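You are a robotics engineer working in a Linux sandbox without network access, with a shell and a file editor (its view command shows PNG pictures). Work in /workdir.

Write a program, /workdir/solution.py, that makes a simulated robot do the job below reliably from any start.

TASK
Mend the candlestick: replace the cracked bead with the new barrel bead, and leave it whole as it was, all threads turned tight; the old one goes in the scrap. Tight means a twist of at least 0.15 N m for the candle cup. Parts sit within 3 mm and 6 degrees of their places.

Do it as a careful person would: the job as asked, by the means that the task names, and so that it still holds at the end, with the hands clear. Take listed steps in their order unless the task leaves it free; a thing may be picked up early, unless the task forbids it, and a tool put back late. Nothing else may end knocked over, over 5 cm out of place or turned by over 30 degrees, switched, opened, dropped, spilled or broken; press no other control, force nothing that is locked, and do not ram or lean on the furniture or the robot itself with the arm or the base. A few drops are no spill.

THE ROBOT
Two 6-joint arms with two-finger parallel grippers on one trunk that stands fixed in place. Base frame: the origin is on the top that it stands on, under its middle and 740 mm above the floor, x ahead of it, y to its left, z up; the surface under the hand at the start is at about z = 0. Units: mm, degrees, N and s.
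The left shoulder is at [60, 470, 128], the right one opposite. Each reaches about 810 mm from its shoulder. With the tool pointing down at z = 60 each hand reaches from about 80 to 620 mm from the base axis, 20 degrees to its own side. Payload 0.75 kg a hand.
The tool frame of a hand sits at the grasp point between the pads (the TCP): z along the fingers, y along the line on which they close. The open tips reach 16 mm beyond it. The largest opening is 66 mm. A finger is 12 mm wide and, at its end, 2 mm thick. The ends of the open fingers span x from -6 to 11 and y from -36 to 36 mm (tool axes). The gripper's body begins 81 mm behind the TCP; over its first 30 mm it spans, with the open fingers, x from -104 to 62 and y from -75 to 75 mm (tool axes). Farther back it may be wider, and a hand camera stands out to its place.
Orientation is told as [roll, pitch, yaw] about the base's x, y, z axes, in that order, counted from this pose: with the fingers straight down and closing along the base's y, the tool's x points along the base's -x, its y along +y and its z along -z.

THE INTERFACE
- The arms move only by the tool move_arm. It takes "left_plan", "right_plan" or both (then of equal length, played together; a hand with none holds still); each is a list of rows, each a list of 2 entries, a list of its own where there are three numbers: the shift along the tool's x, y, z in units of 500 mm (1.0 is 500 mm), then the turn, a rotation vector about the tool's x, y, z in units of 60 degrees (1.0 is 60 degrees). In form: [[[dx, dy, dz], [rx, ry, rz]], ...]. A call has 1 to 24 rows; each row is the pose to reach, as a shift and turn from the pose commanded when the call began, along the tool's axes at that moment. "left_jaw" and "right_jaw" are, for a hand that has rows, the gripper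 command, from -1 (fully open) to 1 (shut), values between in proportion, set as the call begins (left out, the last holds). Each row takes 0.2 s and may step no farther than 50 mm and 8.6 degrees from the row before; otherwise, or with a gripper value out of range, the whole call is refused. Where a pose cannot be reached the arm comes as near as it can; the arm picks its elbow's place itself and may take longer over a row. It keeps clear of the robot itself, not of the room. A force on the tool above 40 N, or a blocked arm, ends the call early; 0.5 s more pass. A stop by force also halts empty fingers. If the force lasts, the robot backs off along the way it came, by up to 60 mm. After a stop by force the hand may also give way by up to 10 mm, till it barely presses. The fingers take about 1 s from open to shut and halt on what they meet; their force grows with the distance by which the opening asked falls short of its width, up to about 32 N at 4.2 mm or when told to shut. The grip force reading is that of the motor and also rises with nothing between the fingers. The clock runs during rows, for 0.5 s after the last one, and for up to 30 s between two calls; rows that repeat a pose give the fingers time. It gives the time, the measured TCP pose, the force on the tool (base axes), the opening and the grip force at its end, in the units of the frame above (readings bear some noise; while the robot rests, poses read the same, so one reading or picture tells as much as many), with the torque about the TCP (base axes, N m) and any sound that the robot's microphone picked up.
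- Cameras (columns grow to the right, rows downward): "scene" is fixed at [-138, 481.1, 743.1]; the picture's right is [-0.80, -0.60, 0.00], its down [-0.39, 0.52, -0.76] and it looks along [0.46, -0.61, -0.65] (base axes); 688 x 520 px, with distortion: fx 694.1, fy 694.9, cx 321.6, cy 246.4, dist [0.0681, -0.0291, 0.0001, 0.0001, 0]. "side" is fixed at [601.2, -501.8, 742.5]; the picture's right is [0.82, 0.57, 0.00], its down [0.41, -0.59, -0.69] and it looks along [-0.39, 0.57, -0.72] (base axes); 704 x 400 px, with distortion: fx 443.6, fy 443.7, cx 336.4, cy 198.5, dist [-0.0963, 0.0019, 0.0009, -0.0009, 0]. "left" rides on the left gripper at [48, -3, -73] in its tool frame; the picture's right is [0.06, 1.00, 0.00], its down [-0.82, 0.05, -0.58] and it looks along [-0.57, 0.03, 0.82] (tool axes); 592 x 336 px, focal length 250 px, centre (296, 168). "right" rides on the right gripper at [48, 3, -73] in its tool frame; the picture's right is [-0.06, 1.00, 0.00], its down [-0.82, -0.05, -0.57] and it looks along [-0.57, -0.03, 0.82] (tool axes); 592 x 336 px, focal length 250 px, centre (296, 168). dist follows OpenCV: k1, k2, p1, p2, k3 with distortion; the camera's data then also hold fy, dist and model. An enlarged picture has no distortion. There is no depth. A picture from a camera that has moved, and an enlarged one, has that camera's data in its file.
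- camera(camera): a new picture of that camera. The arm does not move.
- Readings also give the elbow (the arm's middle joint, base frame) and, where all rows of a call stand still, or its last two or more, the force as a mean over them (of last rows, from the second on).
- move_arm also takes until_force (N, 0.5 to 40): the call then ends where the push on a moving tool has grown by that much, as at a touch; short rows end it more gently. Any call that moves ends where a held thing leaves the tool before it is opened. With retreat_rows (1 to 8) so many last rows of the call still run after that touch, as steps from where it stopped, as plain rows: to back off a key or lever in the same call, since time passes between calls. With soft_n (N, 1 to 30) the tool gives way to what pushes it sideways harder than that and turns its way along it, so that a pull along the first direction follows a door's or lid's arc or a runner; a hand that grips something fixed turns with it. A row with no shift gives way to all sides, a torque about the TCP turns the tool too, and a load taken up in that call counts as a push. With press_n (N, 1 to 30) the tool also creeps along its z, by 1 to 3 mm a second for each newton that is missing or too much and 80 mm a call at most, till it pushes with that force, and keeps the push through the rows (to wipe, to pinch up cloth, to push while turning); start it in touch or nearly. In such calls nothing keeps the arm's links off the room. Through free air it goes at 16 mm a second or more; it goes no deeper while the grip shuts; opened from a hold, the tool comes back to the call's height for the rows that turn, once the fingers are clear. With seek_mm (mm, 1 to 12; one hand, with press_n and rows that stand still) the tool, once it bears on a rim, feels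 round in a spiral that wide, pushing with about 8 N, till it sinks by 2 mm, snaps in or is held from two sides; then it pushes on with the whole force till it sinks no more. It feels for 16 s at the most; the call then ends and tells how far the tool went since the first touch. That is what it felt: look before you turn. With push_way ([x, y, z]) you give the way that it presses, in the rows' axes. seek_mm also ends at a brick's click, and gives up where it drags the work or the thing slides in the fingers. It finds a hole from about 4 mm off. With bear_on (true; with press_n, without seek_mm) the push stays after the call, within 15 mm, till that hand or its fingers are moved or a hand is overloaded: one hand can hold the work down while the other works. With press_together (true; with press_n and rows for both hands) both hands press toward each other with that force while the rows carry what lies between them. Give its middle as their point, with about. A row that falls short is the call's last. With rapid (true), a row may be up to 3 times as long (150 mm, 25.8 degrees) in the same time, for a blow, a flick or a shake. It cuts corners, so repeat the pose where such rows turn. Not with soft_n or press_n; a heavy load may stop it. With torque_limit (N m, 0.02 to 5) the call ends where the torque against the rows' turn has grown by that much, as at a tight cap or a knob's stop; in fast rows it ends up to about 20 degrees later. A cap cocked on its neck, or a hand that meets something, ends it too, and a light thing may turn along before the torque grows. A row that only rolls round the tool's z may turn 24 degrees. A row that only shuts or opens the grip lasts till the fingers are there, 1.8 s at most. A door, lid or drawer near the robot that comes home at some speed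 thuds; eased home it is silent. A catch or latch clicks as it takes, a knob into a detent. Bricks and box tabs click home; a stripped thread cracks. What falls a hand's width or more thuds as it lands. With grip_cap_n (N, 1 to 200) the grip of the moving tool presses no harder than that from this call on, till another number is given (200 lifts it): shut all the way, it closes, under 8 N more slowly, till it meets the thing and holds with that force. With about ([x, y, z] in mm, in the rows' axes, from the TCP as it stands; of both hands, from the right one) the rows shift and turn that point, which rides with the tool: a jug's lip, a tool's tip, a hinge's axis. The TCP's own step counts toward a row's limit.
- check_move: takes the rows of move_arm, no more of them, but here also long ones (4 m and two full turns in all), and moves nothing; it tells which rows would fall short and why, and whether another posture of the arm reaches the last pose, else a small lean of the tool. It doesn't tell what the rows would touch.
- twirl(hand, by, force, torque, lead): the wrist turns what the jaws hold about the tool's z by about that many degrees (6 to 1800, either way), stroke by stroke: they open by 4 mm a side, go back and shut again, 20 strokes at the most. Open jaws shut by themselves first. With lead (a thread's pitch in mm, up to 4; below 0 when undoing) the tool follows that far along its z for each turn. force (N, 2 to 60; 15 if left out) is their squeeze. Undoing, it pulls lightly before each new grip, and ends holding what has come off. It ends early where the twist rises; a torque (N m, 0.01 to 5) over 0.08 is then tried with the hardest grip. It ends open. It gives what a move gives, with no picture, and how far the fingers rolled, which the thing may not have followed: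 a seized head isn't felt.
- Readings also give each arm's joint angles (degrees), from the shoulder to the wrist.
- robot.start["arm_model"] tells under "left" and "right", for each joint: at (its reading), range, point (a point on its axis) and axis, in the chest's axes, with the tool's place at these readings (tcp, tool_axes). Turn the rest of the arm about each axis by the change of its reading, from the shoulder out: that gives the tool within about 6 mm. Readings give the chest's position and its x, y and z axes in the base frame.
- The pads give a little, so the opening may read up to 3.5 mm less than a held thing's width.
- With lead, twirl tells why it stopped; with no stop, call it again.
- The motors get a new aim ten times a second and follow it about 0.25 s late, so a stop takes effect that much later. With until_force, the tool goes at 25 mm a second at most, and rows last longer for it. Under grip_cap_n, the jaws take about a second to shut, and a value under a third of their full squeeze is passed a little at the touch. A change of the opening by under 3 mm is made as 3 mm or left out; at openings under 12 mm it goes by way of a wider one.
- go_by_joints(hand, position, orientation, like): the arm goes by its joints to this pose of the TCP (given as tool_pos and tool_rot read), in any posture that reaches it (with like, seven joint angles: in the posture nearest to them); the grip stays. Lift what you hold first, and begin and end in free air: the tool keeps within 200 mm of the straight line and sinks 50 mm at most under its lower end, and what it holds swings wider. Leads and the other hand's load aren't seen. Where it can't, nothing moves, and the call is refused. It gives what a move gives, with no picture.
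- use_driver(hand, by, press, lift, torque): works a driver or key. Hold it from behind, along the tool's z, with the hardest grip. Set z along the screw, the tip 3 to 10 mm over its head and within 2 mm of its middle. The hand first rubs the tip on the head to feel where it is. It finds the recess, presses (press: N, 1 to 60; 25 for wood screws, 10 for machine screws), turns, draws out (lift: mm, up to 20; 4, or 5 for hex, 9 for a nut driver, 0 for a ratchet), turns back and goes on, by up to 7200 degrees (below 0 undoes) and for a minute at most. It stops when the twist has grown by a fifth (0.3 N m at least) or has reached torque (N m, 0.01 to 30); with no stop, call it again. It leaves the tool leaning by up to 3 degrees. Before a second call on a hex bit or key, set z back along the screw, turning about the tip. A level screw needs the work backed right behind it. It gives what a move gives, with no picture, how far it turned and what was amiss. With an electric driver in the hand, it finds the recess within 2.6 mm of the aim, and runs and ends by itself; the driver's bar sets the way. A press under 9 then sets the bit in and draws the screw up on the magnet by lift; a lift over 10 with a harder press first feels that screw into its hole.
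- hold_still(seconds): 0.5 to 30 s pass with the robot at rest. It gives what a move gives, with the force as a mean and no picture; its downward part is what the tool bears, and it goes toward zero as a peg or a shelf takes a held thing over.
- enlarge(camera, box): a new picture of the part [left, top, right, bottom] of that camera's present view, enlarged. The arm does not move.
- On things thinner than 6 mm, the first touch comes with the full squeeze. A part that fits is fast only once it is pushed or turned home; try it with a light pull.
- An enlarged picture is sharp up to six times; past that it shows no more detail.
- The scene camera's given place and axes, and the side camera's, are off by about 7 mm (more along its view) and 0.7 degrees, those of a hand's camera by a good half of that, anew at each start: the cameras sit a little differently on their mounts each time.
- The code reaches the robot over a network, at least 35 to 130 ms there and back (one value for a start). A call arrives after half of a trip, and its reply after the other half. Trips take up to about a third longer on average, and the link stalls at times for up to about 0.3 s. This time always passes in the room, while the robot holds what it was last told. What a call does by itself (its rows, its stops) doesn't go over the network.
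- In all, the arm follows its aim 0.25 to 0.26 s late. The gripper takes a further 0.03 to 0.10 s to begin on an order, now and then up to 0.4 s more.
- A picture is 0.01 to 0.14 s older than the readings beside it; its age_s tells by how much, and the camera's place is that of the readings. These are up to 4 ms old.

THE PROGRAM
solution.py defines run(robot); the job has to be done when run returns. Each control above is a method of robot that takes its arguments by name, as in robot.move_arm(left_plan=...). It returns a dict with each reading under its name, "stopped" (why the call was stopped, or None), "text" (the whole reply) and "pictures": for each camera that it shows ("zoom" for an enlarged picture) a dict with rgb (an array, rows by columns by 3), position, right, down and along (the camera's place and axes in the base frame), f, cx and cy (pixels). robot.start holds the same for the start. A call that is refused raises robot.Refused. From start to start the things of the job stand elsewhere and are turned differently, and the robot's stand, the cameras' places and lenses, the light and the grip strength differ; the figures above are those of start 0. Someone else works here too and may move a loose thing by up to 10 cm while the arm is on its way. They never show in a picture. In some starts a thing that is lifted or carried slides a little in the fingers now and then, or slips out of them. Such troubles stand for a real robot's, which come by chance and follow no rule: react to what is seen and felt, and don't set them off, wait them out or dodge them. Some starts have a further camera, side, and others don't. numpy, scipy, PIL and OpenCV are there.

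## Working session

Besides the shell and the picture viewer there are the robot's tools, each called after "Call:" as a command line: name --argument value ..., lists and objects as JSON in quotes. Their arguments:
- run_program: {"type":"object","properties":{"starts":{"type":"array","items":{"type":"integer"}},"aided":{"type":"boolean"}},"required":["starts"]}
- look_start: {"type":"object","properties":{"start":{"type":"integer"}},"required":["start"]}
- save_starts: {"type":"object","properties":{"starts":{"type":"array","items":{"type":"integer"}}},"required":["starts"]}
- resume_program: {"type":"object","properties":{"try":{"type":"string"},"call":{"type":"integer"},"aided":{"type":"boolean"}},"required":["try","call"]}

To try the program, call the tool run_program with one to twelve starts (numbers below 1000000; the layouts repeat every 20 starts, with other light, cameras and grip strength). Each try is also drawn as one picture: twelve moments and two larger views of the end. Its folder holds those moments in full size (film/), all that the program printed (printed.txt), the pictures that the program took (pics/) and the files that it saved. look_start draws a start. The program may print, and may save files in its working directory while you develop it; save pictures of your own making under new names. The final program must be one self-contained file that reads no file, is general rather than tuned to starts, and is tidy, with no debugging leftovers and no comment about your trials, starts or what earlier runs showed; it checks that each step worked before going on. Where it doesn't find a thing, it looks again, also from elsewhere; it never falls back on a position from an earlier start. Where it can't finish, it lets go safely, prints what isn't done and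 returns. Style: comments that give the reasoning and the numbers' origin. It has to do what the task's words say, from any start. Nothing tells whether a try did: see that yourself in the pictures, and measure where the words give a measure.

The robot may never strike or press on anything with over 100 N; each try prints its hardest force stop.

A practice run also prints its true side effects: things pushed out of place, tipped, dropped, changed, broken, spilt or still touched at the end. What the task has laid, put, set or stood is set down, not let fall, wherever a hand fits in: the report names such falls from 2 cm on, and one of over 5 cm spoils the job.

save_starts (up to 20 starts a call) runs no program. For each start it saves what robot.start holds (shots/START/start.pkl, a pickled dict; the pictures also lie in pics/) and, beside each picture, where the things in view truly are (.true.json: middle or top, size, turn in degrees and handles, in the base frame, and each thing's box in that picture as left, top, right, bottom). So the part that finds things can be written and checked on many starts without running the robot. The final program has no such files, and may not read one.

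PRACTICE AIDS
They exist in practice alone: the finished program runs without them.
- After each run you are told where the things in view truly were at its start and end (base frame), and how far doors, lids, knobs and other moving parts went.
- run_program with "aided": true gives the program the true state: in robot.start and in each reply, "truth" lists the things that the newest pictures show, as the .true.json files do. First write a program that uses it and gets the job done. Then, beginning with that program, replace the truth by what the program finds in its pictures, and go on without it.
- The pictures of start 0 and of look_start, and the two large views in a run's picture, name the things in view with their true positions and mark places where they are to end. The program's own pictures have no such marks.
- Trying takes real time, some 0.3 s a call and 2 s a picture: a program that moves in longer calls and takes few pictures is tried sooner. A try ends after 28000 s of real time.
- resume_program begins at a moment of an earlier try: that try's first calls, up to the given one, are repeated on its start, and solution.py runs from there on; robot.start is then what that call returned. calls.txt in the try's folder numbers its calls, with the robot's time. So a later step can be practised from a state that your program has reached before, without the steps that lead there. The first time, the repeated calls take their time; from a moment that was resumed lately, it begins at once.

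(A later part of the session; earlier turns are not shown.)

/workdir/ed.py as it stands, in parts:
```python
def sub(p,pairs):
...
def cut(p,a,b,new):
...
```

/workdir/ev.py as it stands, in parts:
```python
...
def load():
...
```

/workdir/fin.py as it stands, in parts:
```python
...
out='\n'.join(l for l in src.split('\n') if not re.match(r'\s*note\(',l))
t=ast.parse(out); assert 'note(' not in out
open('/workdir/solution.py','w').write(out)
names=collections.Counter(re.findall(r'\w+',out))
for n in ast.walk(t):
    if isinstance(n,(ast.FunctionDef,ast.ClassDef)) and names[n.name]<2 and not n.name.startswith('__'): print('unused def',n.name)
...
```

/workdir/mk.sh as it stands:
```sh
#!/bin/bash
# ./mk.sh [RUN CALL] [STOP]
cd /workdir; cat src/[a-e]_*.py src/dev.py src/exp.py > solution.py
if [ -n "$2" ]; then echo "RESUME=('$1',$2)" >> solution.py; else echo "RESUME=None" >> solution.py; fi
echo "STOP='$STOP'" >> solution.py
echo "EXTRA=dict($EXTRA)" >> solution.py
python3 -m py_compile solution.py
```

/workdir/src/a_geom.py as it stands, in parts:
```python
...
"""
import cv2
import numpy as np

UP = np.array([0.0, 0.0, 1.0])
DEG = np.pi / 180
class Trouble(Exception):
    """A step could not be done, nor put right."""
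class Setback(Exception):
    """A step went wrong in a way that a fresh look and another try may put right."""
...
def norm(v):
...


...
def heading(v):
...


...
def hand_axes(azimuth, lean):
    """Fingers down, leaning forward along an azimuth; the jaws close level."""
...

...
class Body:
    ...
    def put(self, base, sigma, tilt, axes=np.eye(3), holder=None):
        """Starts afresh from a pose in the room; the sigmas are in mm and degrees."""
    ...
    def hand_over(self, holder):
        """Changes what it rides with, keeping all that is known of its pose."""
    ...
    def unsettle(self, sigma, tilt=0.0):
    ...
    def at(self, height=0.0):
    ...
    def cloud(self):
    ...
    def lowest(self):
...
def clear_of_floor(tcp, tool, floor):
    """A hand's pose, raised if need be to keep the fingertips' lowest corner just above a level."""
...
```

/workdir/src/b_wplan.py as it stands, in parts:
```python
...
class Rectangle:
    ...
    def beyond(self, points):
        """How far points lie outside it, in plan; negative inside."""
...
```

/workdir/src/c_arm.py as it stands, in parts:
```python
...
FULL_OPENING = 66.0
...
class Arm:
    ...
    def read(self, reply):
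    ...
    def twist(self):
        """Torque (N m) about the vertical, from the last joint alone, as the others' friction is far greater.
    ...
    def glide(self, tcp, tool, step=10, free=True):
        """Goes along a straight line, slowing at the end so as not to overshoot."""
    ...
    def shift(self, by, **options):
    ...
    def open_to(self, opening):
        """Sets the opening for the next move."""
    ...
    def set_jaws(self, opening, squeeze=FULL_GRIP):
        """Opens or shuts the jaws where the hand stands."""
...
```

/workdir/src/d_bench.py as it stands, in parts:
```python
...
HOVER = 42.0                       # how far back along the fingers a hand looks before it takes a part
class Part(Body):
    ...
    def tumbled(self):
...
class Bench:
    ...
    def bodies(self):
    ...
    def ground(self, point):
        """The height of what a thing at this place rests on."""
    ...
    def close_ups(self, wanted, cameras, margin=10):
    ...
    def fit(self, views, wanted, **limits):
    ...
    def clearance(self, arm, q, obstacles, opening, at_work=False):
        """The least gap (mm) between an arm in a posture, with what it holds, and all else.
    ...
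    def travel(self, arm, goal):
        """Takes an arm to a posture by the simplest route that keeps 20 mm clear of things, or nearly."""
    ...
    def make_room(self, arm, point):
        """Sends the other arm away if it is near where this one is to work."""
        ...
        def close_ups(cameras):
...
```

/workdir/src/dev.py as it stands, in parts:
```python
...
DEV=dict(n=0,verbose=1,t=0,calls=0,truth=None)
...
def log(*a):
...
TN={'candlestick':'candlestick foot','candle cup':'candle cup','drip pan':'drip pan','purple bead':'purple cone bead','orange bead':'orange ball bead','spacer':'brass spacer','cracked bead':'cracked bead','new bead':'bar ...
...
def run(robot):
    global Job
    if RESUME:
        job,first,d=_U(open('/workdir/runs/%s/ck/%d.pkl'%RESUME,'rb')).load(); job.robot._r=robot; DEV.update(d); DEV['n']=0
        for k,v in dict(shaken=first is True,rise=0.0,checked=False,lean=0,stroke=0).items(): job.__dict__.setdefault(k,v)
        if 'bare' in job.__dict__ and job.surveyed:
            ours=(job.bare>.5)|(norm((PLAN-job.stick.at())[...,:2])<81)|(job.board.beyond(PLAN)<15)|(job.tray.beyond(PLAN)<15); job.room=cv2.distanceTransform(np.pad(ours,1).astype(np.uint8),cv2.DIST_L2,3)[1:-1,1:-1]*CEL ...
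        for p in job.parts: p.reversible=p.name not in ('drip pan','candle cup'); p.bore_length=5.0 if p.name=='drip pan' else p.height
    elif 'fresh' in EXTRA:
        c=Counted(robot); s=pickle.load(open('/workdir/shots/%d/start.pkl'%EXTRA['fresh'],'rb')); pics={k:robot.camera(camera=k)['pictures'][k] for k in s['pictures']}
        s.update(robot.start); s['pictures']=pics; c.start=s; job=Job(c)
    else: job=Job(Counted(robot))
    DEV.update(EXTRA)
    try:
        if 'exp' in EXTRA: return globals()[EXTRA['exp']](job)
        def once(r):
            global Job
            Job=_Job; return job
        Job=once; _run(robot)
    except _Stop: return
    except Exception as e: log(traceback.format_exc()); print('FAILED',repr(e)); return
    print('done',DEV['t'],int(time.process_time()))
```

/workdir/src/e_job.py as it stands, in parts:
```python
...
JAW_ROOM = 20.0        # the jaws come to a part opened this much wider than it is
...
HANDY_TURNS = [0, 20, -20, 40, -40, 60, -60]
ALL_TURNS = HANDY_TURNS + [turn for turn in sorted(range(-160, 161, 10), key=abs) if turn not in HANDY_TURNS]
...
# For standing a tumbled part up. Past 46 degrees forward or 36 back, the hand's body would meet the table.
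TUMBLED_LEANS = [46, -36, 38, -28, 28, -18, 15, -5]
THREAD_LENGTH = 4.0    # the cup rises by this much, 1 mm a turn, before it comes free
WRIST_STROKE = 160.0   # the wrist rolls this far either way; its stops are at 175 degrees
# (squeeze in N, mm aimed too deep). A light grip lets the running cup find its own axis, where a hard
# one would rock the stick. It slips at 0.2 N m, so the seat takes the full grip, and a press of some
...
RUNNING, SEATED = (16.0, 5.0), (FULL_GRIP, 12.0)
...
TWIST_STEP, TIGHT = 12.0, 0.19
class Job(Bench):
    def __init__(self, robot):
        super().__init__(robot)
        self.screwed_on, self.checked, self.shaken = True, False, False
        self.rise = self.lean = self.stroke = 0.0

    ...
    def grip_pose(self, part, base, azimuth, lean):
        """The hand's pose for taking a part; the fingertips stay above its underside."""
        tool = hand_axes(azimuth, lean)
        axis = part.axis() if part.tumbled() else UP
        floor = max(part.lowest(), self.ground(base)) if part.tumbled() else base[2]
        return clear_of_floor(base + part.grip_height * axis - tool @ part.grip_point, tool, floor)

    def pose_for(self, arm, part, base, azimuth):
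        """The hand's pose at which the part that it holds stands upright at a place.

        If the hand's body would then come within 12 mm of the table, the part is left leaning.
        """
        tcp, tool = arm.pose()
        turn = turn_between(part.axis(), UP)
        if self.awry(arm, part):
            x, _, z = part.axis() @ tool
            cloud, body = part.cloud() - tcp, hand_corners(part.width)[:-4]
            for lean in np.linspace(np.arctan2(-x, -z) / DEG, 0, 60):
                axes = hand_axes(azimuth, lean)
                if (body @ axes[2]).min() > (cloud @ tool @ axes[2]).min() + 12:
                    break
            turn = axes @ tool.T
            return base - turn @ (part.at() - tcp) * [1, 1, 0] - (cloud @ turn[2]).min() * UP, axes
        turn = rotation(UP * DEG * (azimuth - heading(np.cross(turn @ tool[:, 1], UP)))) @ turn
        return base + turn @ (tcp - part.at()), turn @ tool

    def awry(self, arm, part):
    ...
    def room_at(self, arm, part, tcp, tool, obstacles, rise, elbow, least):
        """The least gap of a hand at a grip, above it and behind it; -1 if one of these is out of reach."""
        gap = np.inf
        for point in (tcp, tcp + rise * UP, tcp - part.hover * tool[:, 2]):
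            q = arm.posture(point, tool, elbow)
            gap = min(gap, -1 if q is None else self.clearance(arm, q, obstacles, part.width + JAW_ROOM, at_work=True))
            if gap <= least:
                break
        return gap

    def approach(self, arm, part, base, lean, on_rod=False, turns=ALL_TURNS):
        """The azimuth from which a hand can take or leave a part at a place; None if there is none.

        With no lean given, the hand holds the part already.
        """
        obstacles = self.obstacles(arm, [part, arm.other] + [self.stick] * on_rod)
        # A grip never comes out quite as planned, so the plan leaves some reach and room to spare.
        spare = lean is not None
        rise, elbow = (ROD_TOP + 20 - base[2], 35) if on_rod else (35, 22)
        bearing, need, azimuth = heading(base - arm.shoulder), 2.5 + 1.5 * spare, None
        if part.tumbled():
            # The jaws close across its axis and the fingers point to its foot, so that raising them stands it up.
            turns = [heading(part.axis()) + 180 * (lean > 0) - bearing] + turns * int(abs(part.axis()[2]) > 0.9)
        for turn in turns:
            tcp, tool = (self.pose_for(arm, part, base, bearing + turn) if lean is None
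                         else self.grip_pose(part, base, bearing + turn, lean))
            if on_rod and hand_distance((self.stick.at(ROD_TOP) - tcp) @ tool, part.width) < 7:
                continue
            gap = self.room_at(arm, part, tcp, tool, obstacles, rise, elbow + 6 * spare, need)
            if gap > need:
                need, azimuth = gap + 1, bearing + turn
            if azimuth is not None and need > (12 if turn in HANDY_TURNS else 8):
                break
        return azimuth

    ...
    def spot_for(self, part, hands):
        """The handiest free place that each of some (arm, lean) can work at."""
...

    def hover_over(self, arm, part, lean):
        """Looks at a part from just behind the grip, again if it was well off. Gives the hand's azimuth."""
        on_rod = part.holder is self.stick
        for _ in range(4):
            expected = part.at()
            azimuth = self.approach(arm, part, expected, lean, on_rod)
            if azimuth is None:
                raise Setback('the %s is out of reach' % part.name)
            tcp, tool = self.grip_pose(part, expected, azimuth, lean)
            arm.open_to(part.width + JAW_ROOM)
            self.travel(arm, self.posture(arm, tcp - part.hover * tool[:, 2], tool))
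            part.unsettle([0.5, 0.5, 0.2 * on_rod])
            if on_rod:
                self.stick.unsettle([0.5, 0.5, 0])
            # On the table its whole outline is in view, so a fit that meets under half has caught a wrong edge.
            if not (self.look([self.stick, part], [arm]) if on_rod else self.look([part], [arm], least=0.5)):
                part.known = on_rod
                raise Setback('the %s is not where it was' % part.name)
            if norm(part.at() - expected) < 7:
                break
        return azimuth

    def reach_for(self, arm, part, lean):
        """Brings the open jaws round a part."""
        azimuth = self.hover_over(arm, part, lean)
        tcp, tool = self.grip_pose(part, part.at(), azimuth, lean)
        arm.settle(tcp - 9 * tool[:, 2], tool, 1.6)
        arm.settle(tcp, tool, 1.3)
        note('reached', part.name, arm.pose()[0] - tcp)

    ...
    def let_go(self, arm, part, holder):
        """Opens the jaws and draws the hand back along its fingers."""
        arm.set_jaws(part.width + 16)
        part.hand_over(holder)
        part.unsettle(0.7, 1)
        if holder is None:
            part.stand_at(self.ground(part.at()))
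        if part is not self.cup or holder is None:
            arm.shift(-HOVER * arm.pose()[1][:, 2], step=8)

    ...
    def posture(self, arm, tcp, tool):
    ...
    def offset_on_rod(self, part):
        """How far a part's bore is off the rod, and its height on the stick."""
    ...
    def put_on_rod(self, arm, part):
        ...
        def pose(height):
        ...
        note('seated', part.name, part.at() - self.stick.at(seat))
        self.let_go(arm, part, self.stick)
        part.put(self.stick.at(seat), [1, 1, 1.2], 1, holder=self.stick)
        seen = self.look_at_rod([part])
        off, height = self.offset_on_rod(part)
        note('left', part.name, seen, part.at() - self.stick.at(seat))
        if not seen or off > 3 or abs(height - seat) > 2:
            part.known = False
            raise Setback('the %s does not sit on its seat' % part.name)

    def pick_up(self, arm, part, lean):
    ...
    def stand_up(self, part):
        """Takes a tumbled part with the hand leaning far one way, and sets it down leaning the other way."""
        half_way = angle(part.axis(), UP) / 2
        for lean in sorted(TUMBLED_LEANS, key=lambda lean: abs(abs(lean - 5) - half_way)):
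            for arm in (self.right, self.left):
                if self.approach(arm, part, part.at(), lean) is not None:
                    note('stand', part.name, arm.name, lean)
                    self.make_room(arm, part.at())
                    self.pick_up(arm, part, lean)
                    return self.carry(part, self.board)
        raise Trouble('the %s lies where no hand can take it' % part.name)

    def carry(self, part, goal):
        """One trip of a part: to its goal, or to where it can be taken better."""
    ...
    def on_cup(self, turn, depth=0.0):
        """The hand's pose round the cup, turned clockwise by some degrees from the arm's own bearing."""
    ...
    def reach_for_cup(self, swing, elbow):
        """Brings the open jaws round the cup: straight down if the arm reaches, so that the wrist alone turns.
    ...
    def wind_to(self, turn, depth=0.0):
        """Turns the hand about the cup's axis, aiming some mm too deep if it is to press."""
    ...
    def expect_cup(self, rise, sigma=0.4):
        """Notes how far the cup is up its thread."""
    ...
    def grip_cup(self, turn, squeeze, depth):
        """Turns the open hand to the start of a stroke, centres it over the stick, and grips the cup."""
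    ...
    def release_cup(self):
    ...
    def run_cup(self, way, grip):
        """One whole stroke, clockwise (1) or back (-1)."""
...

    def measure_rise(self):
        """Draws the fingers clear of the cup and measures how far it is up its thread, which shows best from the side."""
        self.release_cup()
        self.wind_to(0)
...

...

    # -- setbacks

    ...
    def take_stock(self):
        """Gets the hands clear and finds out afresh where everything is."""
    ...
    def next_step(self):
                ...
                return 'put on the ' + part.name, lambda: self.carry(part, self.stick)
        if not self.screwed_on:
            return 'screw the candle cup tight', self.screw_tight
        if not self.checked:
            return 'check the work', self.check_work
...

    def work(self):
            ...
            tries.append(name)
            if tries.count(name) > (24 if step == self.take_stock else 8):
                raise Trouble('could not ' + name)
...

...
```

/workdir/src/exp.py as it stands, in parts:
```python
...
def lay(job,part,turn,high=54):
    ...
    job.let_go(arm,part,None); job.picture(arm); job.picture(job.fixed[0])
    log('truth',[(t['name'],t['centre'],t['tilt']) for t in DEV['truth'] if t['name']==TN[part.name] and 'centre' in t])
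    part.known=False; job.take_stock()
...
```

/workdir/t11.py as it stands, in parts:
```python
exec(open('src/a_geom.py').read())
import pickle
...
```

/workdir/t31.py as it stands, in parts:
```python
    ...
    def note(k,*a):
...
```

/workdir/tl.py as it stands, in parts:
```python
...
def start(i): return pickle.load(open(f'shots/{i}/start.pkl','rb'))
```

View /workdir/v/m.png

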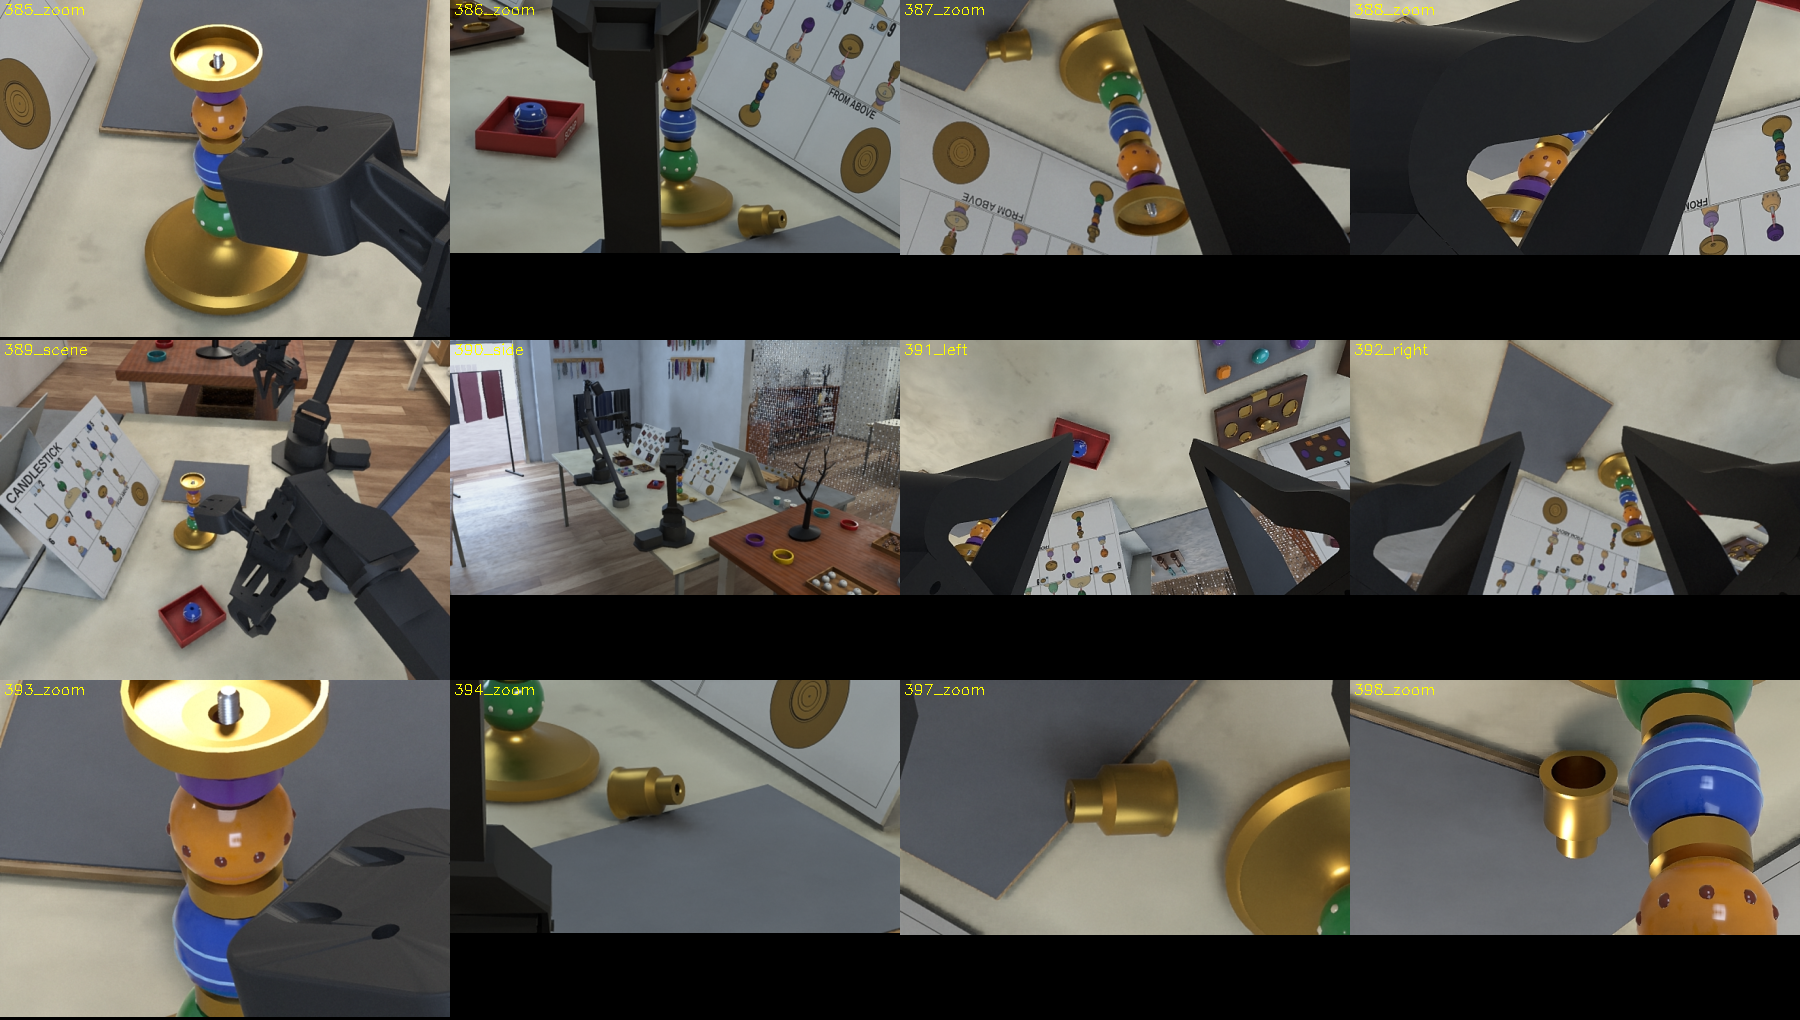

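```bash
cd /workdir && ls runs/049_start92/ck runs/049_start94/ck runs/040_start*/ck | head -60 | tr '\n' ' '; cat > t36.py <<'E'
# how often can a lying part be taken?
import ev,glob,sys,os,numpy as np,collections
from multiprocessing import Pool
G=ev.G; G['note']=lambda *a:None; UP=G['UP']; DEG=G['DEG']; norm=G['norm']; heading=G['heading']
def job_of(run):
    cks=sorted(int(f[:-4]) for f in os.listdir(run+'/ck') if f[:-4]!='0')
    job,_,d=G['_U'](open(run+'/ck/%d.pkl'%cks[0],'rb')).load(); return job
def scene(job,name,rng):
    """parts above `name` stand on the board; those below are on the rod"""
    order=[job.cup]+job.upper_parts+[job.old_bead]; part=[p for p in order if p.name==name][0]
    for p in order[:order.index(part)]:
        p.put(p.at(),1,1); p.known=False
        spot=job.spot_for(p,[(job.right,25)]); p.put(spot,1,.1)
    return part
def drop(job,part,rng,lying=True):
    while True:
        r=rng.uniform(56+part.radius+1,190); a=rng.normal(-90,70); c=job.stick.at()+r*G['level'](a)
        if c[0]>job.free_to-10 or c[0]<120: continue
        if all(norm((c-b.at())[:2])>b.radius+part.radius+3 for b in job.bodies() if b is not part and b.holder is None) and abs(job.tray.beyond(c))>22: break
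    h=rng.uniform(0,360); axes=G['tipped'](90 if lying else 0,h)
    base=(c-axes[:,2]*part.height/2)*[1,1,0]; base=base+(job.ground(c)-(part.skin@axes[2]).min())*UP
    part.put(base,1,1,axes); return r,a,h
def feasible(job,arm,part,az,lean):
    obstacles=job.obstacles(arm,[part,arm.other]); tcp,tool=job.grip_pose(part,part.at(),az,lean)
    return job.room_at(arm,part,tcp,tool,obstacles,35,28,4)>4
def one(a):
    run,name,seed=a; rng=np.random.default_rng(seed); job=job_of(run); part=scene(job,name,rng); out=[]
    for _ in range(25):
        r,ang,h=drop(job,part,rng); lv=9
        opts=[(0,[(h+180*(l>0),l) for l in G['TUMBLED_LEANS']]),(1,[(h+180*(l<0),l) for l in G['TUMBLED_LEANS']]),
              (2,[(h+k+d,l) for l in G['TUMBLED_LEANS'] for k in (0,180) for d in (-20,20)]),
              (3,[(h+k+d,l) for l in G['TUMBLED_LEANS'] for k in (0,180) for d in (-35,35)]),
              (4,[(h+k+d,l) for l in G['TUMBLED_LEANS'] for k in (90,270) for d in (0,-20,20)])]
        for level,o in opts:
            if any(feasible(job,arm,part,az,l) for az,l in o for arm in (job.right,job.left)): lv=level; break
        out.append((name,r,ang,lv))
    return out
if __name__=='__main__':
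    runs=['runs/049_start92','runs/049_start94','runs/040_start68','runs/040_start80']
    res=[x for o in Pool(2).map(one,[(r,n,i*10+k) for i,r in enumerate(runs) for k,n in enumerate(['candle cup','purple bead','orange bead','spacer','cracked bead'])]) for x in o]
    for lo,hi in ((60,100),(100,140),(140,200)):
        print(lo,hi,sorted(collections.Counter(lv for n,r,a,lv in res if lo<=r<hi).items()))
    for n in set(r[0] for r in res): print(n,sorted(collections.Counter(lv for m,r,a,lv in res if m==n).items()))
    print([(n[:3],int(r),int(a)) for n,r,a,lv in res if lv==9])
E
time python3 t36.py
```

```text
runs/040_start68/ck: 0.pkl 108.pkl 121.pkl 135.pkl 149.pkl 163.pkl 178.pkl 193.pkl 216.pkl 239.pkl 259.pkl 279.pkl 301.pkl 31.pkl 319.pkl 391.pkl  runs/040_start72/ck: 0.pkl 113.pkl 126.pkl 140.pkl 154.pkl 168.pkl 182.pkl 198.pkl 222.pkl 245.pkl 267.pkl 269.pkl 299.pkl 32.pkl 323.pkl 346.pkl 364.pkl 436.pkl  runs/040_start74/ck: 0.pkl 175.pkl 189.pkl 203.pkl 217.pkl 231.pkl 245.pkl 260.pkl 277.pkl 300.pkl 32.pkl 323.pkl 345.pkl 366.pkl 387.pkl 406.pkl 545.pkl  runs/040_start80/ck: 0.pkl 110.pkl 60 100 [(0, 37), (1, 28), (2, 24), (3, 10), (4, 13), (9, 16)]
100 140 [(0, 122), (1, 25), (2, 20), (3, 15), (4, 6), (9, 11)]
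140 200 [(0, 134), (1, 7), (2, 6), (3, 8), (4, 11), (9, 7)]
orange bead [(0, 60), (1, 8), (2, 12), (3, 6), (4, 6), (9, 8)]
purple bead [(0, 59), (1, 10), (2, 10), (3, 11), (4, 3), (9, 7)]
candle cup [(0, 61), (1, 14), (2, 6), (3, 1), (4, 9), (9, 9)]
spacer [(0, 55), (1, 19), (2, 9), (3, 9), (4, 3), (9, 5)]
cracked bead [(0, 58), (1, 9), (2, 13), (3, 6), (4, 9), (9, 5)]
[('can', 142, -35), ('can', 145, 36), ('can', 78, -120), ('can', 86, 0), ('ora', 85, -11), ('ora', 186, 76), ('ora', 86, -9), ('spa', 73, -19), ('cra', 101, -5), ('can', 105, -19), ('pur', 86, 5), ('pur', 95, -13), ('pur', 74, -35), ('spa', 73, 13), ('spa', 118, -18), ('cra', 80, -13), ('cra', 82, -4), ('can', 105, -5), ('can', 167, -48), ('can', 114, -22), ('pur', 97, -5), ('pur', 147, -38), ('ora', 129, -27), ('ora', 184, -51), ('ora', 90, -10), ('ora', 112, -7), ('spa', 186, -226), ('spa', 108, -360), ('cra', 86, 26), ('can', 111, 6), ('pur', 76, -35), ('pur', 76, -24), ('ora', 113, 2), ('cra', 107, -16)]
real	2m5.001s
user	3m38.121s
sys	0m0.340s
```

```bash
cd /workdir && python3 - <<'E'
from ed import *
sub('e_job.py',[
("""TUMBLED_LEANS = [46, -36, 38, -28, 28, -18, 15, -5]
""","""TUMBLED_LEANS = [46, -36, 38, -28, 28, -18, 15, -5]
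# Degrees off the side that stands it up, for when that side is barred; across its axis is surest, then end to end.
SKEWS = [0, 180] + [side + way * off for off in (20, 35, 90, 70, 52) for side in (0, 180) for way in (1, -1)]
"""),
("""        self.screwed_on, self.checked, self.shaken = True, False, False
""","""        self.screwed_on, self.at_top, self.checked, self.shaken = True, False, False, False
"""),
("""        tool = hand_axes(azimuth, lean)
        axis = part.axis() if part.tumbled() else UP
        floor = max(part.lowest(), self.ground(base)) if part.tumbled() else base[2]
        return clear_of_floor(base + part.grip_height * axis - tool @ part.grip_point, tool, floor)
""","""        tool = hand_axes(azimuth, lean)
        point, floor = base + part.grip_height * UP, base[2]
        if part.tumbled():
            askew = abs(part.axis() @ tool[:, 1]) > 0.3
            point = base + (part.height / 2 if askew else part.grip_height) * part.axis()
            floor = max(part.lowest(), self.ground(base))
        return clear_of_floor(point - tool @ part.grip_point, tool, floor)

    def opening_for(self, part, tool):
        \"\"\"How wide the jaws come to a part.\"\"\"
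        span = np.ptp(part.cloud() @ tool[:, 1]) if part.tumbled() else part.width
        return min(span + JAW_ROOM, FULL_OPENING)

    def turns_for(self, arm, part, lean, skew):
        \"\"\"The sides from which a hand may take a part, in degrees from the arm's bearing.

        On a tumbled one the jaws close across its axis and the fingers point to its foot, so that raising
        them stands it up; or they come from some degrees off that side.
        \"\"\"
        if not part.tumbled():
            return ALL_TURNS
        turn = heading(part.axis()) + 180 * (lean > 0) + skew - heading(part.at() - arm.shoulder)
        return [turn] + ALL_TURNS * int(abs(part.axis()[2]) > 0.9)
"""),
("""        gap = np.inf
        for point in (tcp, tcp + rise * UP, tcp - part.hover * tool[:, 2]):
            q = arm.posture(point, tool, elbow)
            gap = min(gap, -1 if q is None else self.clearance(arm, q, obstacles, part.width + JAW_ROOM, at_work=True))
""","""        gap, opening = np.inf, self.opening_for(part, tool)
        for point in (tcp, tcp + rise * UP, tcp - part.hover * tool[:, 2]):
            q = arm.posture(point, tool, elbow)
            gap = min(gap, -1 if q is None else self.clearance(arm, q, obstacles, opening, at_work=True))
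"""),
("""        if part.tumbled():
            # The jaws close across its axis and the fingers point to its foot, so that raising them stands it up.
            turns = [heading(part.axis()) + 180 * (lean > 0) - bearing] + turns * int(abs(part.axis()[2]) > 0.9)
""",""),
("    def hover_over(self, arm, part, lean):","    def hover_over(self, arm, part, lean, skew):"),
("""            azimuth = self.approach(arm, part, expected, lean, on_rod)
""","""            azimuth = self.approach(arm, part, expected, lean, on_rod, self.turns_for(arm, part, lean, skew))
"""),
("            arm.open_to(part.width + JAW_ROOM)\n","            arm.open_to(self.opening_for(part, tool))\n"),
("    def reach_for(self, arm, part, lean):","    def reach_for(self, arm, part, lean, skew=0):"),
("        azimuth = self.hover_over(arm, part, lean)\n","        azimuth = self.hover_over(arm, part, lean, skew)\n"),
("        arm.set_jaws(part.width + 16)\n        part.hand_over(holder)","        arm.set_jaws(max(part.width, arm.opening) + 16)\n        part.hand_over(holder)"),
("""        for lean in sorted(TUMBLED_LEANS, key=lambda lean: abs(abs(lean - 5) - half_way)):
            for arm in (self.right, self.left):
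                if self.approach(arm, part, part.at(), lean) is not None:
                    note('stand', part.name, arm.name, lean)
                    self.make_room(arm, part.at())
                    self.pick_up(arm, part, lean)
                    return self.carry(part, self.board)
        raise Trouble('the %s lies where no hand can take it' % part.name)
""","""        leans = sorted(TUMBLED_LEANS, key=lambda lean: abs(abs(lean - 5) - half_way))
        for skew, lean, arm in itertools.product(SKEWS, leans, (self.right, self.left)):
            if self.approach(arm, part, part.at(), lean, turns=self.turns_for(arm, part, lean, skew)) is None:
                continue
            note('stand', part.name, arm.name, lean, skew)
            if skew == 0:
                self.make_room(arm, part.at())
                self.pick_up(arm, part, lean)
                return self.carry(part, self.board)
            place = self.spot_for(part, [(arm, lean)])
            if place is not None:
                return self.move_clear(arm, part, lean, skew, place)
        raise Trouble('the %s lies where no hand can take it' % part.name)

    def move_clear(self, arm, part, lean, skew, place):
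        \"\"\"Takes a tumbled part askew, only to lay it where there is room to take it properly.

        The jaws may swing it round as they close, so it is laid down by the fingertips' height and sought afresh.
        \"\"\"
        tool = hand_axes(self.approach(arm, part, place, lean, turns=HANDY_TURNS), lean)
        for point in (part.at(), place):
            self.make_room(arm, point)
        self.reach_for(arm, part, lean, skew)
        tcp = place + (arm.pose()[0][2] - part.lowest() - 1) * UP
        arm.set_jaws(0)
        if arm.opening < min(part.width, part.height) - 7:
            part.known = False
            raise Setback('the jaws did not close on the %s' % part.name)
        part.hand_over(arm)
        arm.shift(35 * UP, step=8, free=False)
        self.travel(arm, self.posture(arm, tcp + 32 * UP, tool))
        arm.glide(tcp + 7 * UP, tool)
        arm.glide(*clear_of_floor(tcp, tool, place[2]), step=3, free=False)
        self.let_go(arm, part, None)
        part.known = False
"""),
("""            raise Setback('the %s does not sit on its seat' % part.name)
""","""            raise Setback('the %s does not sit on its seat' % part.name)
"""),
])
cut('e_job.py','    def measure_rise(self):','    # -- setbacks','''    def draw_back(self):
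        self.release_cup()
        self.wind_to(0)
        self.right.shift(-HOVER * self.right.pose()[1][:, 2])

    def measure_rise(self):
        """Draws the fingers clear of the cup, and tells how far it is up its thread.

        Against some backgrounds its thin rim is misread by 2 mm. So each camera measures on its own,
        and the middle one of their results and the counted turns is taken.
        """
        self.draw_back()
        self.stick.unsettle([1.5, 1.5, 0])
        counted, rises = self.rise, []
        for view in self.close_ups([self.cup, self.upper_parts[0]], self.arms + self.fixed):
            self.expect_cup(counted, 1.8)
            if self.fit([view], [self.stick, self.cup], least=0.5):
                rises.append(self.offset_on_rod(self.cup)[1] - self.cup.seat)
        self.expect_cup(counted)
        if not rises:
            raise Setback('the candle cup is not seen on the stick')
        rise = float(np.median(rises + [counted]))
        note('rise', rise, counted, np.array(rises))
        # Counted turns are finer than the cameras, unless they are plainly wrong.
        if abs(rise - counted) > 1:
            self.expect_cup(rise)
        return rise

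    def unscrew(self):
        """Turns the cup until 1.5 more turns raise it no further; on its thread they raise it by 1.5 mm."""
        before = self.rise
        for _ in range(5):
            self.reach_for_cup(60, 52)
            turns = max(THREAD_LENGTH + 0.3 - self.rise, 1.5)
            for _ in range(int(np.ceil(turns * 180 / self.stroke))):
                self.run_cup(-1, SEATED if self.rise < 0.3 else RUNNING)
            rise = self.measure_rise()
            if rise > THREAD_LENGTH / 2 and rise - before < 0.75:
                self.screwed_on, self.at_top = False, True
                return self.expect_cup(THREAD_LENGTH)
            before = rise
        raise Setback('the cup does not come loose')

    def screw_tight(self):
        """Runs the cup down in whole strokes to near its seat, then in small steps until the twist is there."""
        # A whole stroke would not stop at the seat but spin the stick, so it takes a sure count from the thread's top.
        if self.at_top:
            self.reach_for_cup(60, 52)
            self.at_top = False
            while self.rise - self.stroke / 180 > 0.25:
                self.run_cup(1, RUNNING)
        if self.right.jaw < 1 or self.lean:
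            # The less the hand leans, the better its wrist feels the twist.
            if self.right.jaw == 1:
                self.draw_back()
            self.reach_for_cup(30, 44)
        turns, twists = np.arange(-self.stroke, self.stroke + 1, TWIST_STEP), []
        for step in range(int((self.rise + 1.5) * 360 / TWIST_STEP)):
            k = step % (len(turns) - 1)
            if k == 0:
                self.grip_cup(turns[0], *SEATED)
            self.wind_to(turns[k + 1], SEATED[1])
            twists.append(self.right.twist())
            # What the wrist reads while the cup still runs freely is its own friction, 0.05 to 0.14 N m.
            friction = np.clip(np.median(twists[:max(8, step - 8)]), 0.05, 0.14)
            note('twist', turns[k + 1], twists[-1], np.mean(twists[-5:]) - friction, self.rise, self.right.pose()[0] - self.on_cup(0)[0])
            if step > 1 and np.mean(twists[-5:]) - friction > TIGHT:
                break
        else:
            self.measure_rise()
            raise Setback('the cup does not get tight')
        # More turning would not bring a jammed cup down.
        if self.measure_rise() > THREAD_LENGTH / 2:
            raise Trouble('the cup is tight but not down on the pan')
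        self.screwed_on = True
        self.expect_cup(0)

''')
sub('a_geom.py',[('"""\nimport cv2\n','"""\nimport itertools\n\nimport cv2\n')])
E
sed -n '/def screw_tight/,/turns, twists/p' src/e_job.py; cat ed.py
```

```text
    def screw_tight(self):
        """Runs the cup down in whole strokes to near its seat, then in small steps until the twist is there."""
        # A whole stroke would not stop at the seat but spin the stick, so it takes a sure count from the thread's top.
        if self.at_top:
            self.reach_for_cup(60, 52)
            self.at_top = False
            while self.rise - self.stroke / 180 > 0.25:
                self.run_cup(1, RUNNING)
        if self.right.jaw < 1 or self.lean:
            # The less the hand leans, the better its wrist feels the twist.
            if self.right.jaw == 1:
                self.draw_back()
            self.reach_for_cup(30, 44)
        turns, twists = np.arange(-self.stroke, self.stroke + 1, TWIST_STEP), []
def sub(p,pairs):
    p='/workdir/src/'+p; s=open(p).read()
    for a,b in pairs:
        assert s.count(a)==1,(p,a,s.count(a))
        s=s.replace(a,b)
    open(p,'w').write(s)
def cut(p,a,b,new):
    p='/workdir/src/'+p; s=open(p).read(); i=s.index(a); j=s.index(b,i); open(p,'w').write(s[:i]+new+s[j:])
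```

```bash
cd /workdir && python3 - <<'E'
from ed import *
cut('e_job.py','    def screw_tight(self):','        turns, twists = np.arange','''    def run_down(self):
        """Runs the cup down in whole strokes, to just short of its seat.

        Such a stroke would not stop at the seat but spin the stick, so it needs a sure count from the thread's top.
        """
        self.reach_for_cup(60, 52)
        self.at_top = False
        while self.rise - self.stroke / 180 > 0.25:
            self.run_cup(1, RUNNING)
        self.measure_rise()

    def screw_tight(self):
        """Turns the cup in small steps until the twist is there; the less the hand leans, the better it feels that."""
        self.reach_for_cup(30, 44)
''')
sub('e_job.py',[
('''    def draw_back(self):
        self.release_cup()
        self.wind_to(0)
        self.right.shift(-HOVER * self.right.pose()[1][:, 2])

''',''),
('''        self.draw_back()
''','''        self.release_cup()
        self.wind_to(0)
        self.right.shift(-HOVER * self.right.pose()[1][:, 2])
'''),
('''        if not self.screwed_on:
            return 'screw the candle cup tight', self.screw_tight
''','''        if self.at_top:
            return 'run the candle cup down', self.run_down
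        if not self.screwed_on:
            return 'screw the candle cup tight', self.screw_tight
'''),
("(24 if step == self.take_stock else 8)","(30 if step == self.take_stock else 10)"),
])
sub('dev.py',[("dict(shaken=first is True,","dict(at_top=not job.screwed_on,shaken=first is True,")])
E
python3 fin.py; cat > t37.py <<'E'
# MC of the real planner for fallen parts
import t36,sys,time,numpy as np,collections
from t36 import *
class Done(Exception): pass
def one(a):
    run,name,seed,lying=a; rng=np.random.default_rng(seed); job=job_of(run); part=scene(job,name,rng); out=[]
    def mc(arm,part,lean,skew,place): raise Done('skew',arm.name[0],lean,skew)
    def pu(arm,part,lean): raise Done('ok',arm.name[0],lean,0)
    job.move_clear=mc; job.pick_up=pu; job.make_room=lambda *a:None
    for _ in range(12):
        r,ang,h=drop(job,part,rng,lying); t=time.process_time()
        try: job.carry(part,job.stick if name!='cracked bead' else job.tray)
        except Done as e: res=e.args
        except G['Trouble'] as e: res=('none',str(e)[:12])
        out.append((name,int(r),int(ang),res,time.process_time()-t))
    return out
if __name__=='__main__':
    runs=['runs/049_start92','runs/049_start94','runs/040_start68','runs/040_start80']; lying=int(sys.argv[1])
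    res=[x for o in Pool(2).map(one,[(r,n,i*10+k,lying) for i,r in enumerate(runs) for k,n in enumerate(['candle cup','purple bead','orange bead','spacer','cracked bead']+['drip pan']*(1-lying))]) for x in o]
    print(collections.Counter(r[3][0] for r in res),collections.Counter(r[3][3] for r in res if r[3][0]=='skew'),'max cpu',max(r[4] for r in res))
    print([(n[:3],r,a) for n,r,a,x,t in res if x[0]=='none'])
E
time python3 t37.py 1; time python3 t37.py 0
```

```text
unused camera_pose view
unused attrs set()
2155 lines; long: []
Counter({'ok': 145, 'skew': 81, 'none': 14}) Counter({180: 29, 90: 8, 200: 8, 20: 7, -35: 5, 145: 4, 215: 4, 160: 4, 35: 3, -20: 3, -90: 3, 110: 2, -70: 1}) max cpu 3.6856026560000004
[('spa', 73, -19), ('can', 105, -19), ('pur', 86, 5), ('spa', 73, 13), ('can', 105, -5), ('can', 167, -48), ('pur', 97, -5), ('ora', 129, -27), ('ora', 184, -51), ('spa', 186, -226), ('can', 111, 6), ('pur', 76, -35), ('pur', 76, -24), ('cra', 107, -16)]
Counter({'ok': 273, 'none': 15}) Counter() max cpu 11.943185260999996
[('spa', 73, -19), ('dri', 114, -10), ('pur', 86, 5), ('spa', 73, 13), ('can', 105, -5), ('pur', 97, -5), ('ora', 129, -27), ('ora', 184, -51), ('spa', 186, -226), ('dri', 105, -16), ('dri', 125, 22), ('can', 111, 6), ('pur', 76, -35), ('pur', 76, -24), ('ora', 92, -4)]
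real	0m59.068s
user	1m50.453s
sys	0m0.317s

real	4m1.185s
user	5m53.123s
sys	0m0.387s
```

```bash
cd /workdir && python3 - <<'E'
import glob,json
for st in range(5000,5020):
    T={}
    for f in glob.glob('shots/%d/pics/*.true.json'%st):
        j=json.load(open(f))
        for t in (j if isinstance(j,list) else j.get('things',[])): T[t['name']]=t
    l=T.get('leaflet'); g=T['green ball bead']['centre']
    print(st,g[:2],l and (l['centre'],l['size'],l['yaw'], 'front-stick %.0f'%(l['centre'][0]-min(l['size'][:2])/2-g[0])))
E
sed -i 's/r,ang,h=drop(job,part,rng,lying); t=/job.free_to=f0; r,ang,h=drop(job,part,rng,lying); job.free_to=max(f0,job.front())+float(sys.argv[2]); t=/; s/    job.move_clear=mc;/    f0=job.free_to; job.move_clear=mc;/' t37.py; python3 t37.py 1 0; python3 t37.py 1 25
```

```text
5000 [305.0, -40.0] ([547.0, -82.0, 133.0], [420.0, 193.0, 265.0], -89.0, 'front-stick 146')
5001 [355.0, 10.0] ([612.0, 22.0, 133.0], [420.0, 193.0, 265.0], -90.0, 'front-stick 160')
5002 [305.0, -140.0] None
5003 [355.0, -90.0] ([606.0, -60.0, 133.0], [420.0, 193.0, 265.0], -88.0, 'front-stick 154')
5004 [305.0, -140.0] None
5005 [355.0, -90.0] ([601.0, -39.0, 133.0], [420.0, 193.0, 265.0], -92.0, 'front-stick 150')
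5006 [355.0, -90.0] ([601.0, -87.0, 133.0], [420.0, 193.0, 265.0], -94.0, 'front-stick 150')
5007 [355.0, -140.0] None
5008 [355.0, -90.0] ([590.0, -26.0, 133.0], [420.0, 193.0, 265.0], -88.0, 'front-stick 138')
5009 [305.0, -90.0] ([552.0, -106.0, 133.0], [420.0, 193.0, 265.0], -87.0, 'front-stick 150')
5010 [355.0, -140.0] None
5011 [355.0, 10.0] ([594.0, 31.0, 133.0], [420.0, 193.0, 265.0], -93.0, 'front-stick 142')
5012 [355.0, -90.0] ([604.0, -127.0, 133.0], [420.0, 193.0, 265.0], -87.0, 'front-stick 152')
5013 [355.0, -90.0] ([600.0, -56.0, 133.0], [420.0, 193.0, 265.0], -87.0, 'front-stick 148')
5014 [355.0, 10.0] ([592.0, 15.0, 133.0], [420.0, 193.0, 265.0], -90.0, 'front-stick 140')
5015 [355.0, -140.0] ([586.0, -109.0, 133.0], [420.0, 193.0, 265.0], -91.0, 'front-stick 134')
5016 [305.0, -140.0] None
5017 [355.0, -140.0] None
5018 [355.0, -90.0] ([613.0, -41.0, 133.0], [420.0, 193.0, 265.0], -90.0, 'front-stick 162')
5019 [305.0, -40.0] ([554.0, -36.0, 133.0], [420.0, 193.0, 265.0], -93.0, 'front-stick 152')
Counter({'ok': 148, 'skew': 84, 'none': 8}) Counter({180: 32, 200: 9, 20: 8, 160: 7, 90: 6, 215: 5, 145: 3, 35: 3, -35: 3, -20: 3, -90: 3, 110: 2}) max cpu 3.0600237839999984
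[('spa', 73, -19), ('can', 105, -19), ('pur', 86, 5), ('spa', 73, 13), ('pur', 97, -5), ('spa', 186, -226), ('pur', 76, -35), ('pur', 76, -24)]
Counter({'ok': 167, 'skew': 71, 'none': 2}) Counter({180: 35, 20: 9, 200: 6, -35: 4, 160: 4, 145: 3, -90: 3, 90: 3, 215: 2, 110: 1, 35: 1}) max cpu 2.756249541999999
[('spa', 73, 13), ('spa', 186, -226)]
```

```bash
cd /workdir && python3 - <<'E'
s=open('src/exp.py').read()
s=s.replace("for t in DEV['truth'] if t['name']==TN[part.name]","for t in DEV['truth'] or [] if t['name']==TN[part.name]")
s+='''
_stand_up=Job.stand_up
def _forced(s,part):
    global SKEWS
    keep=SKEWS
    if 'force' in DEV: k=DEV.pop('force'); SKEWS=[k,k+180]+SKEWS
    try: return _stand_up(s,part)
    finally: SKEWS=keep
Job.stand_up=_forced
def inject(job):
    if job.stick.at()[1]>-15: return
    rng=np.random.default_rng(int(abs(job.robot.start['right_tool_pos'][0])*10+abs(job.robot.start['left_tool_pos'][1])*1000))
    part=[job.cup,job.cup,*job.upper_parts[1:]][rng.integers(5)]; skew=int(rng.choice([180,20,-35,90,90,52,70,215])); turn=int(rng.choice([-40,0,30]))
    log('INJECT',part.name,skew,turn)
    try: lay(job,part,turn,50)
    except Setback as e: log('INJECT FAILED',e); job.take_stock()
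    if part.tumbled():
        DEV['force']=skew
        try: job.stand_up(part)
        except Setback as e: log('SETBACK',e)
        job.take_stock()
'''
open('src/exp.py','w').write(s)
E
EXTRA="at={'put on the new bead':['inject']}" ./mk.sh
```

```text
(no output)
```

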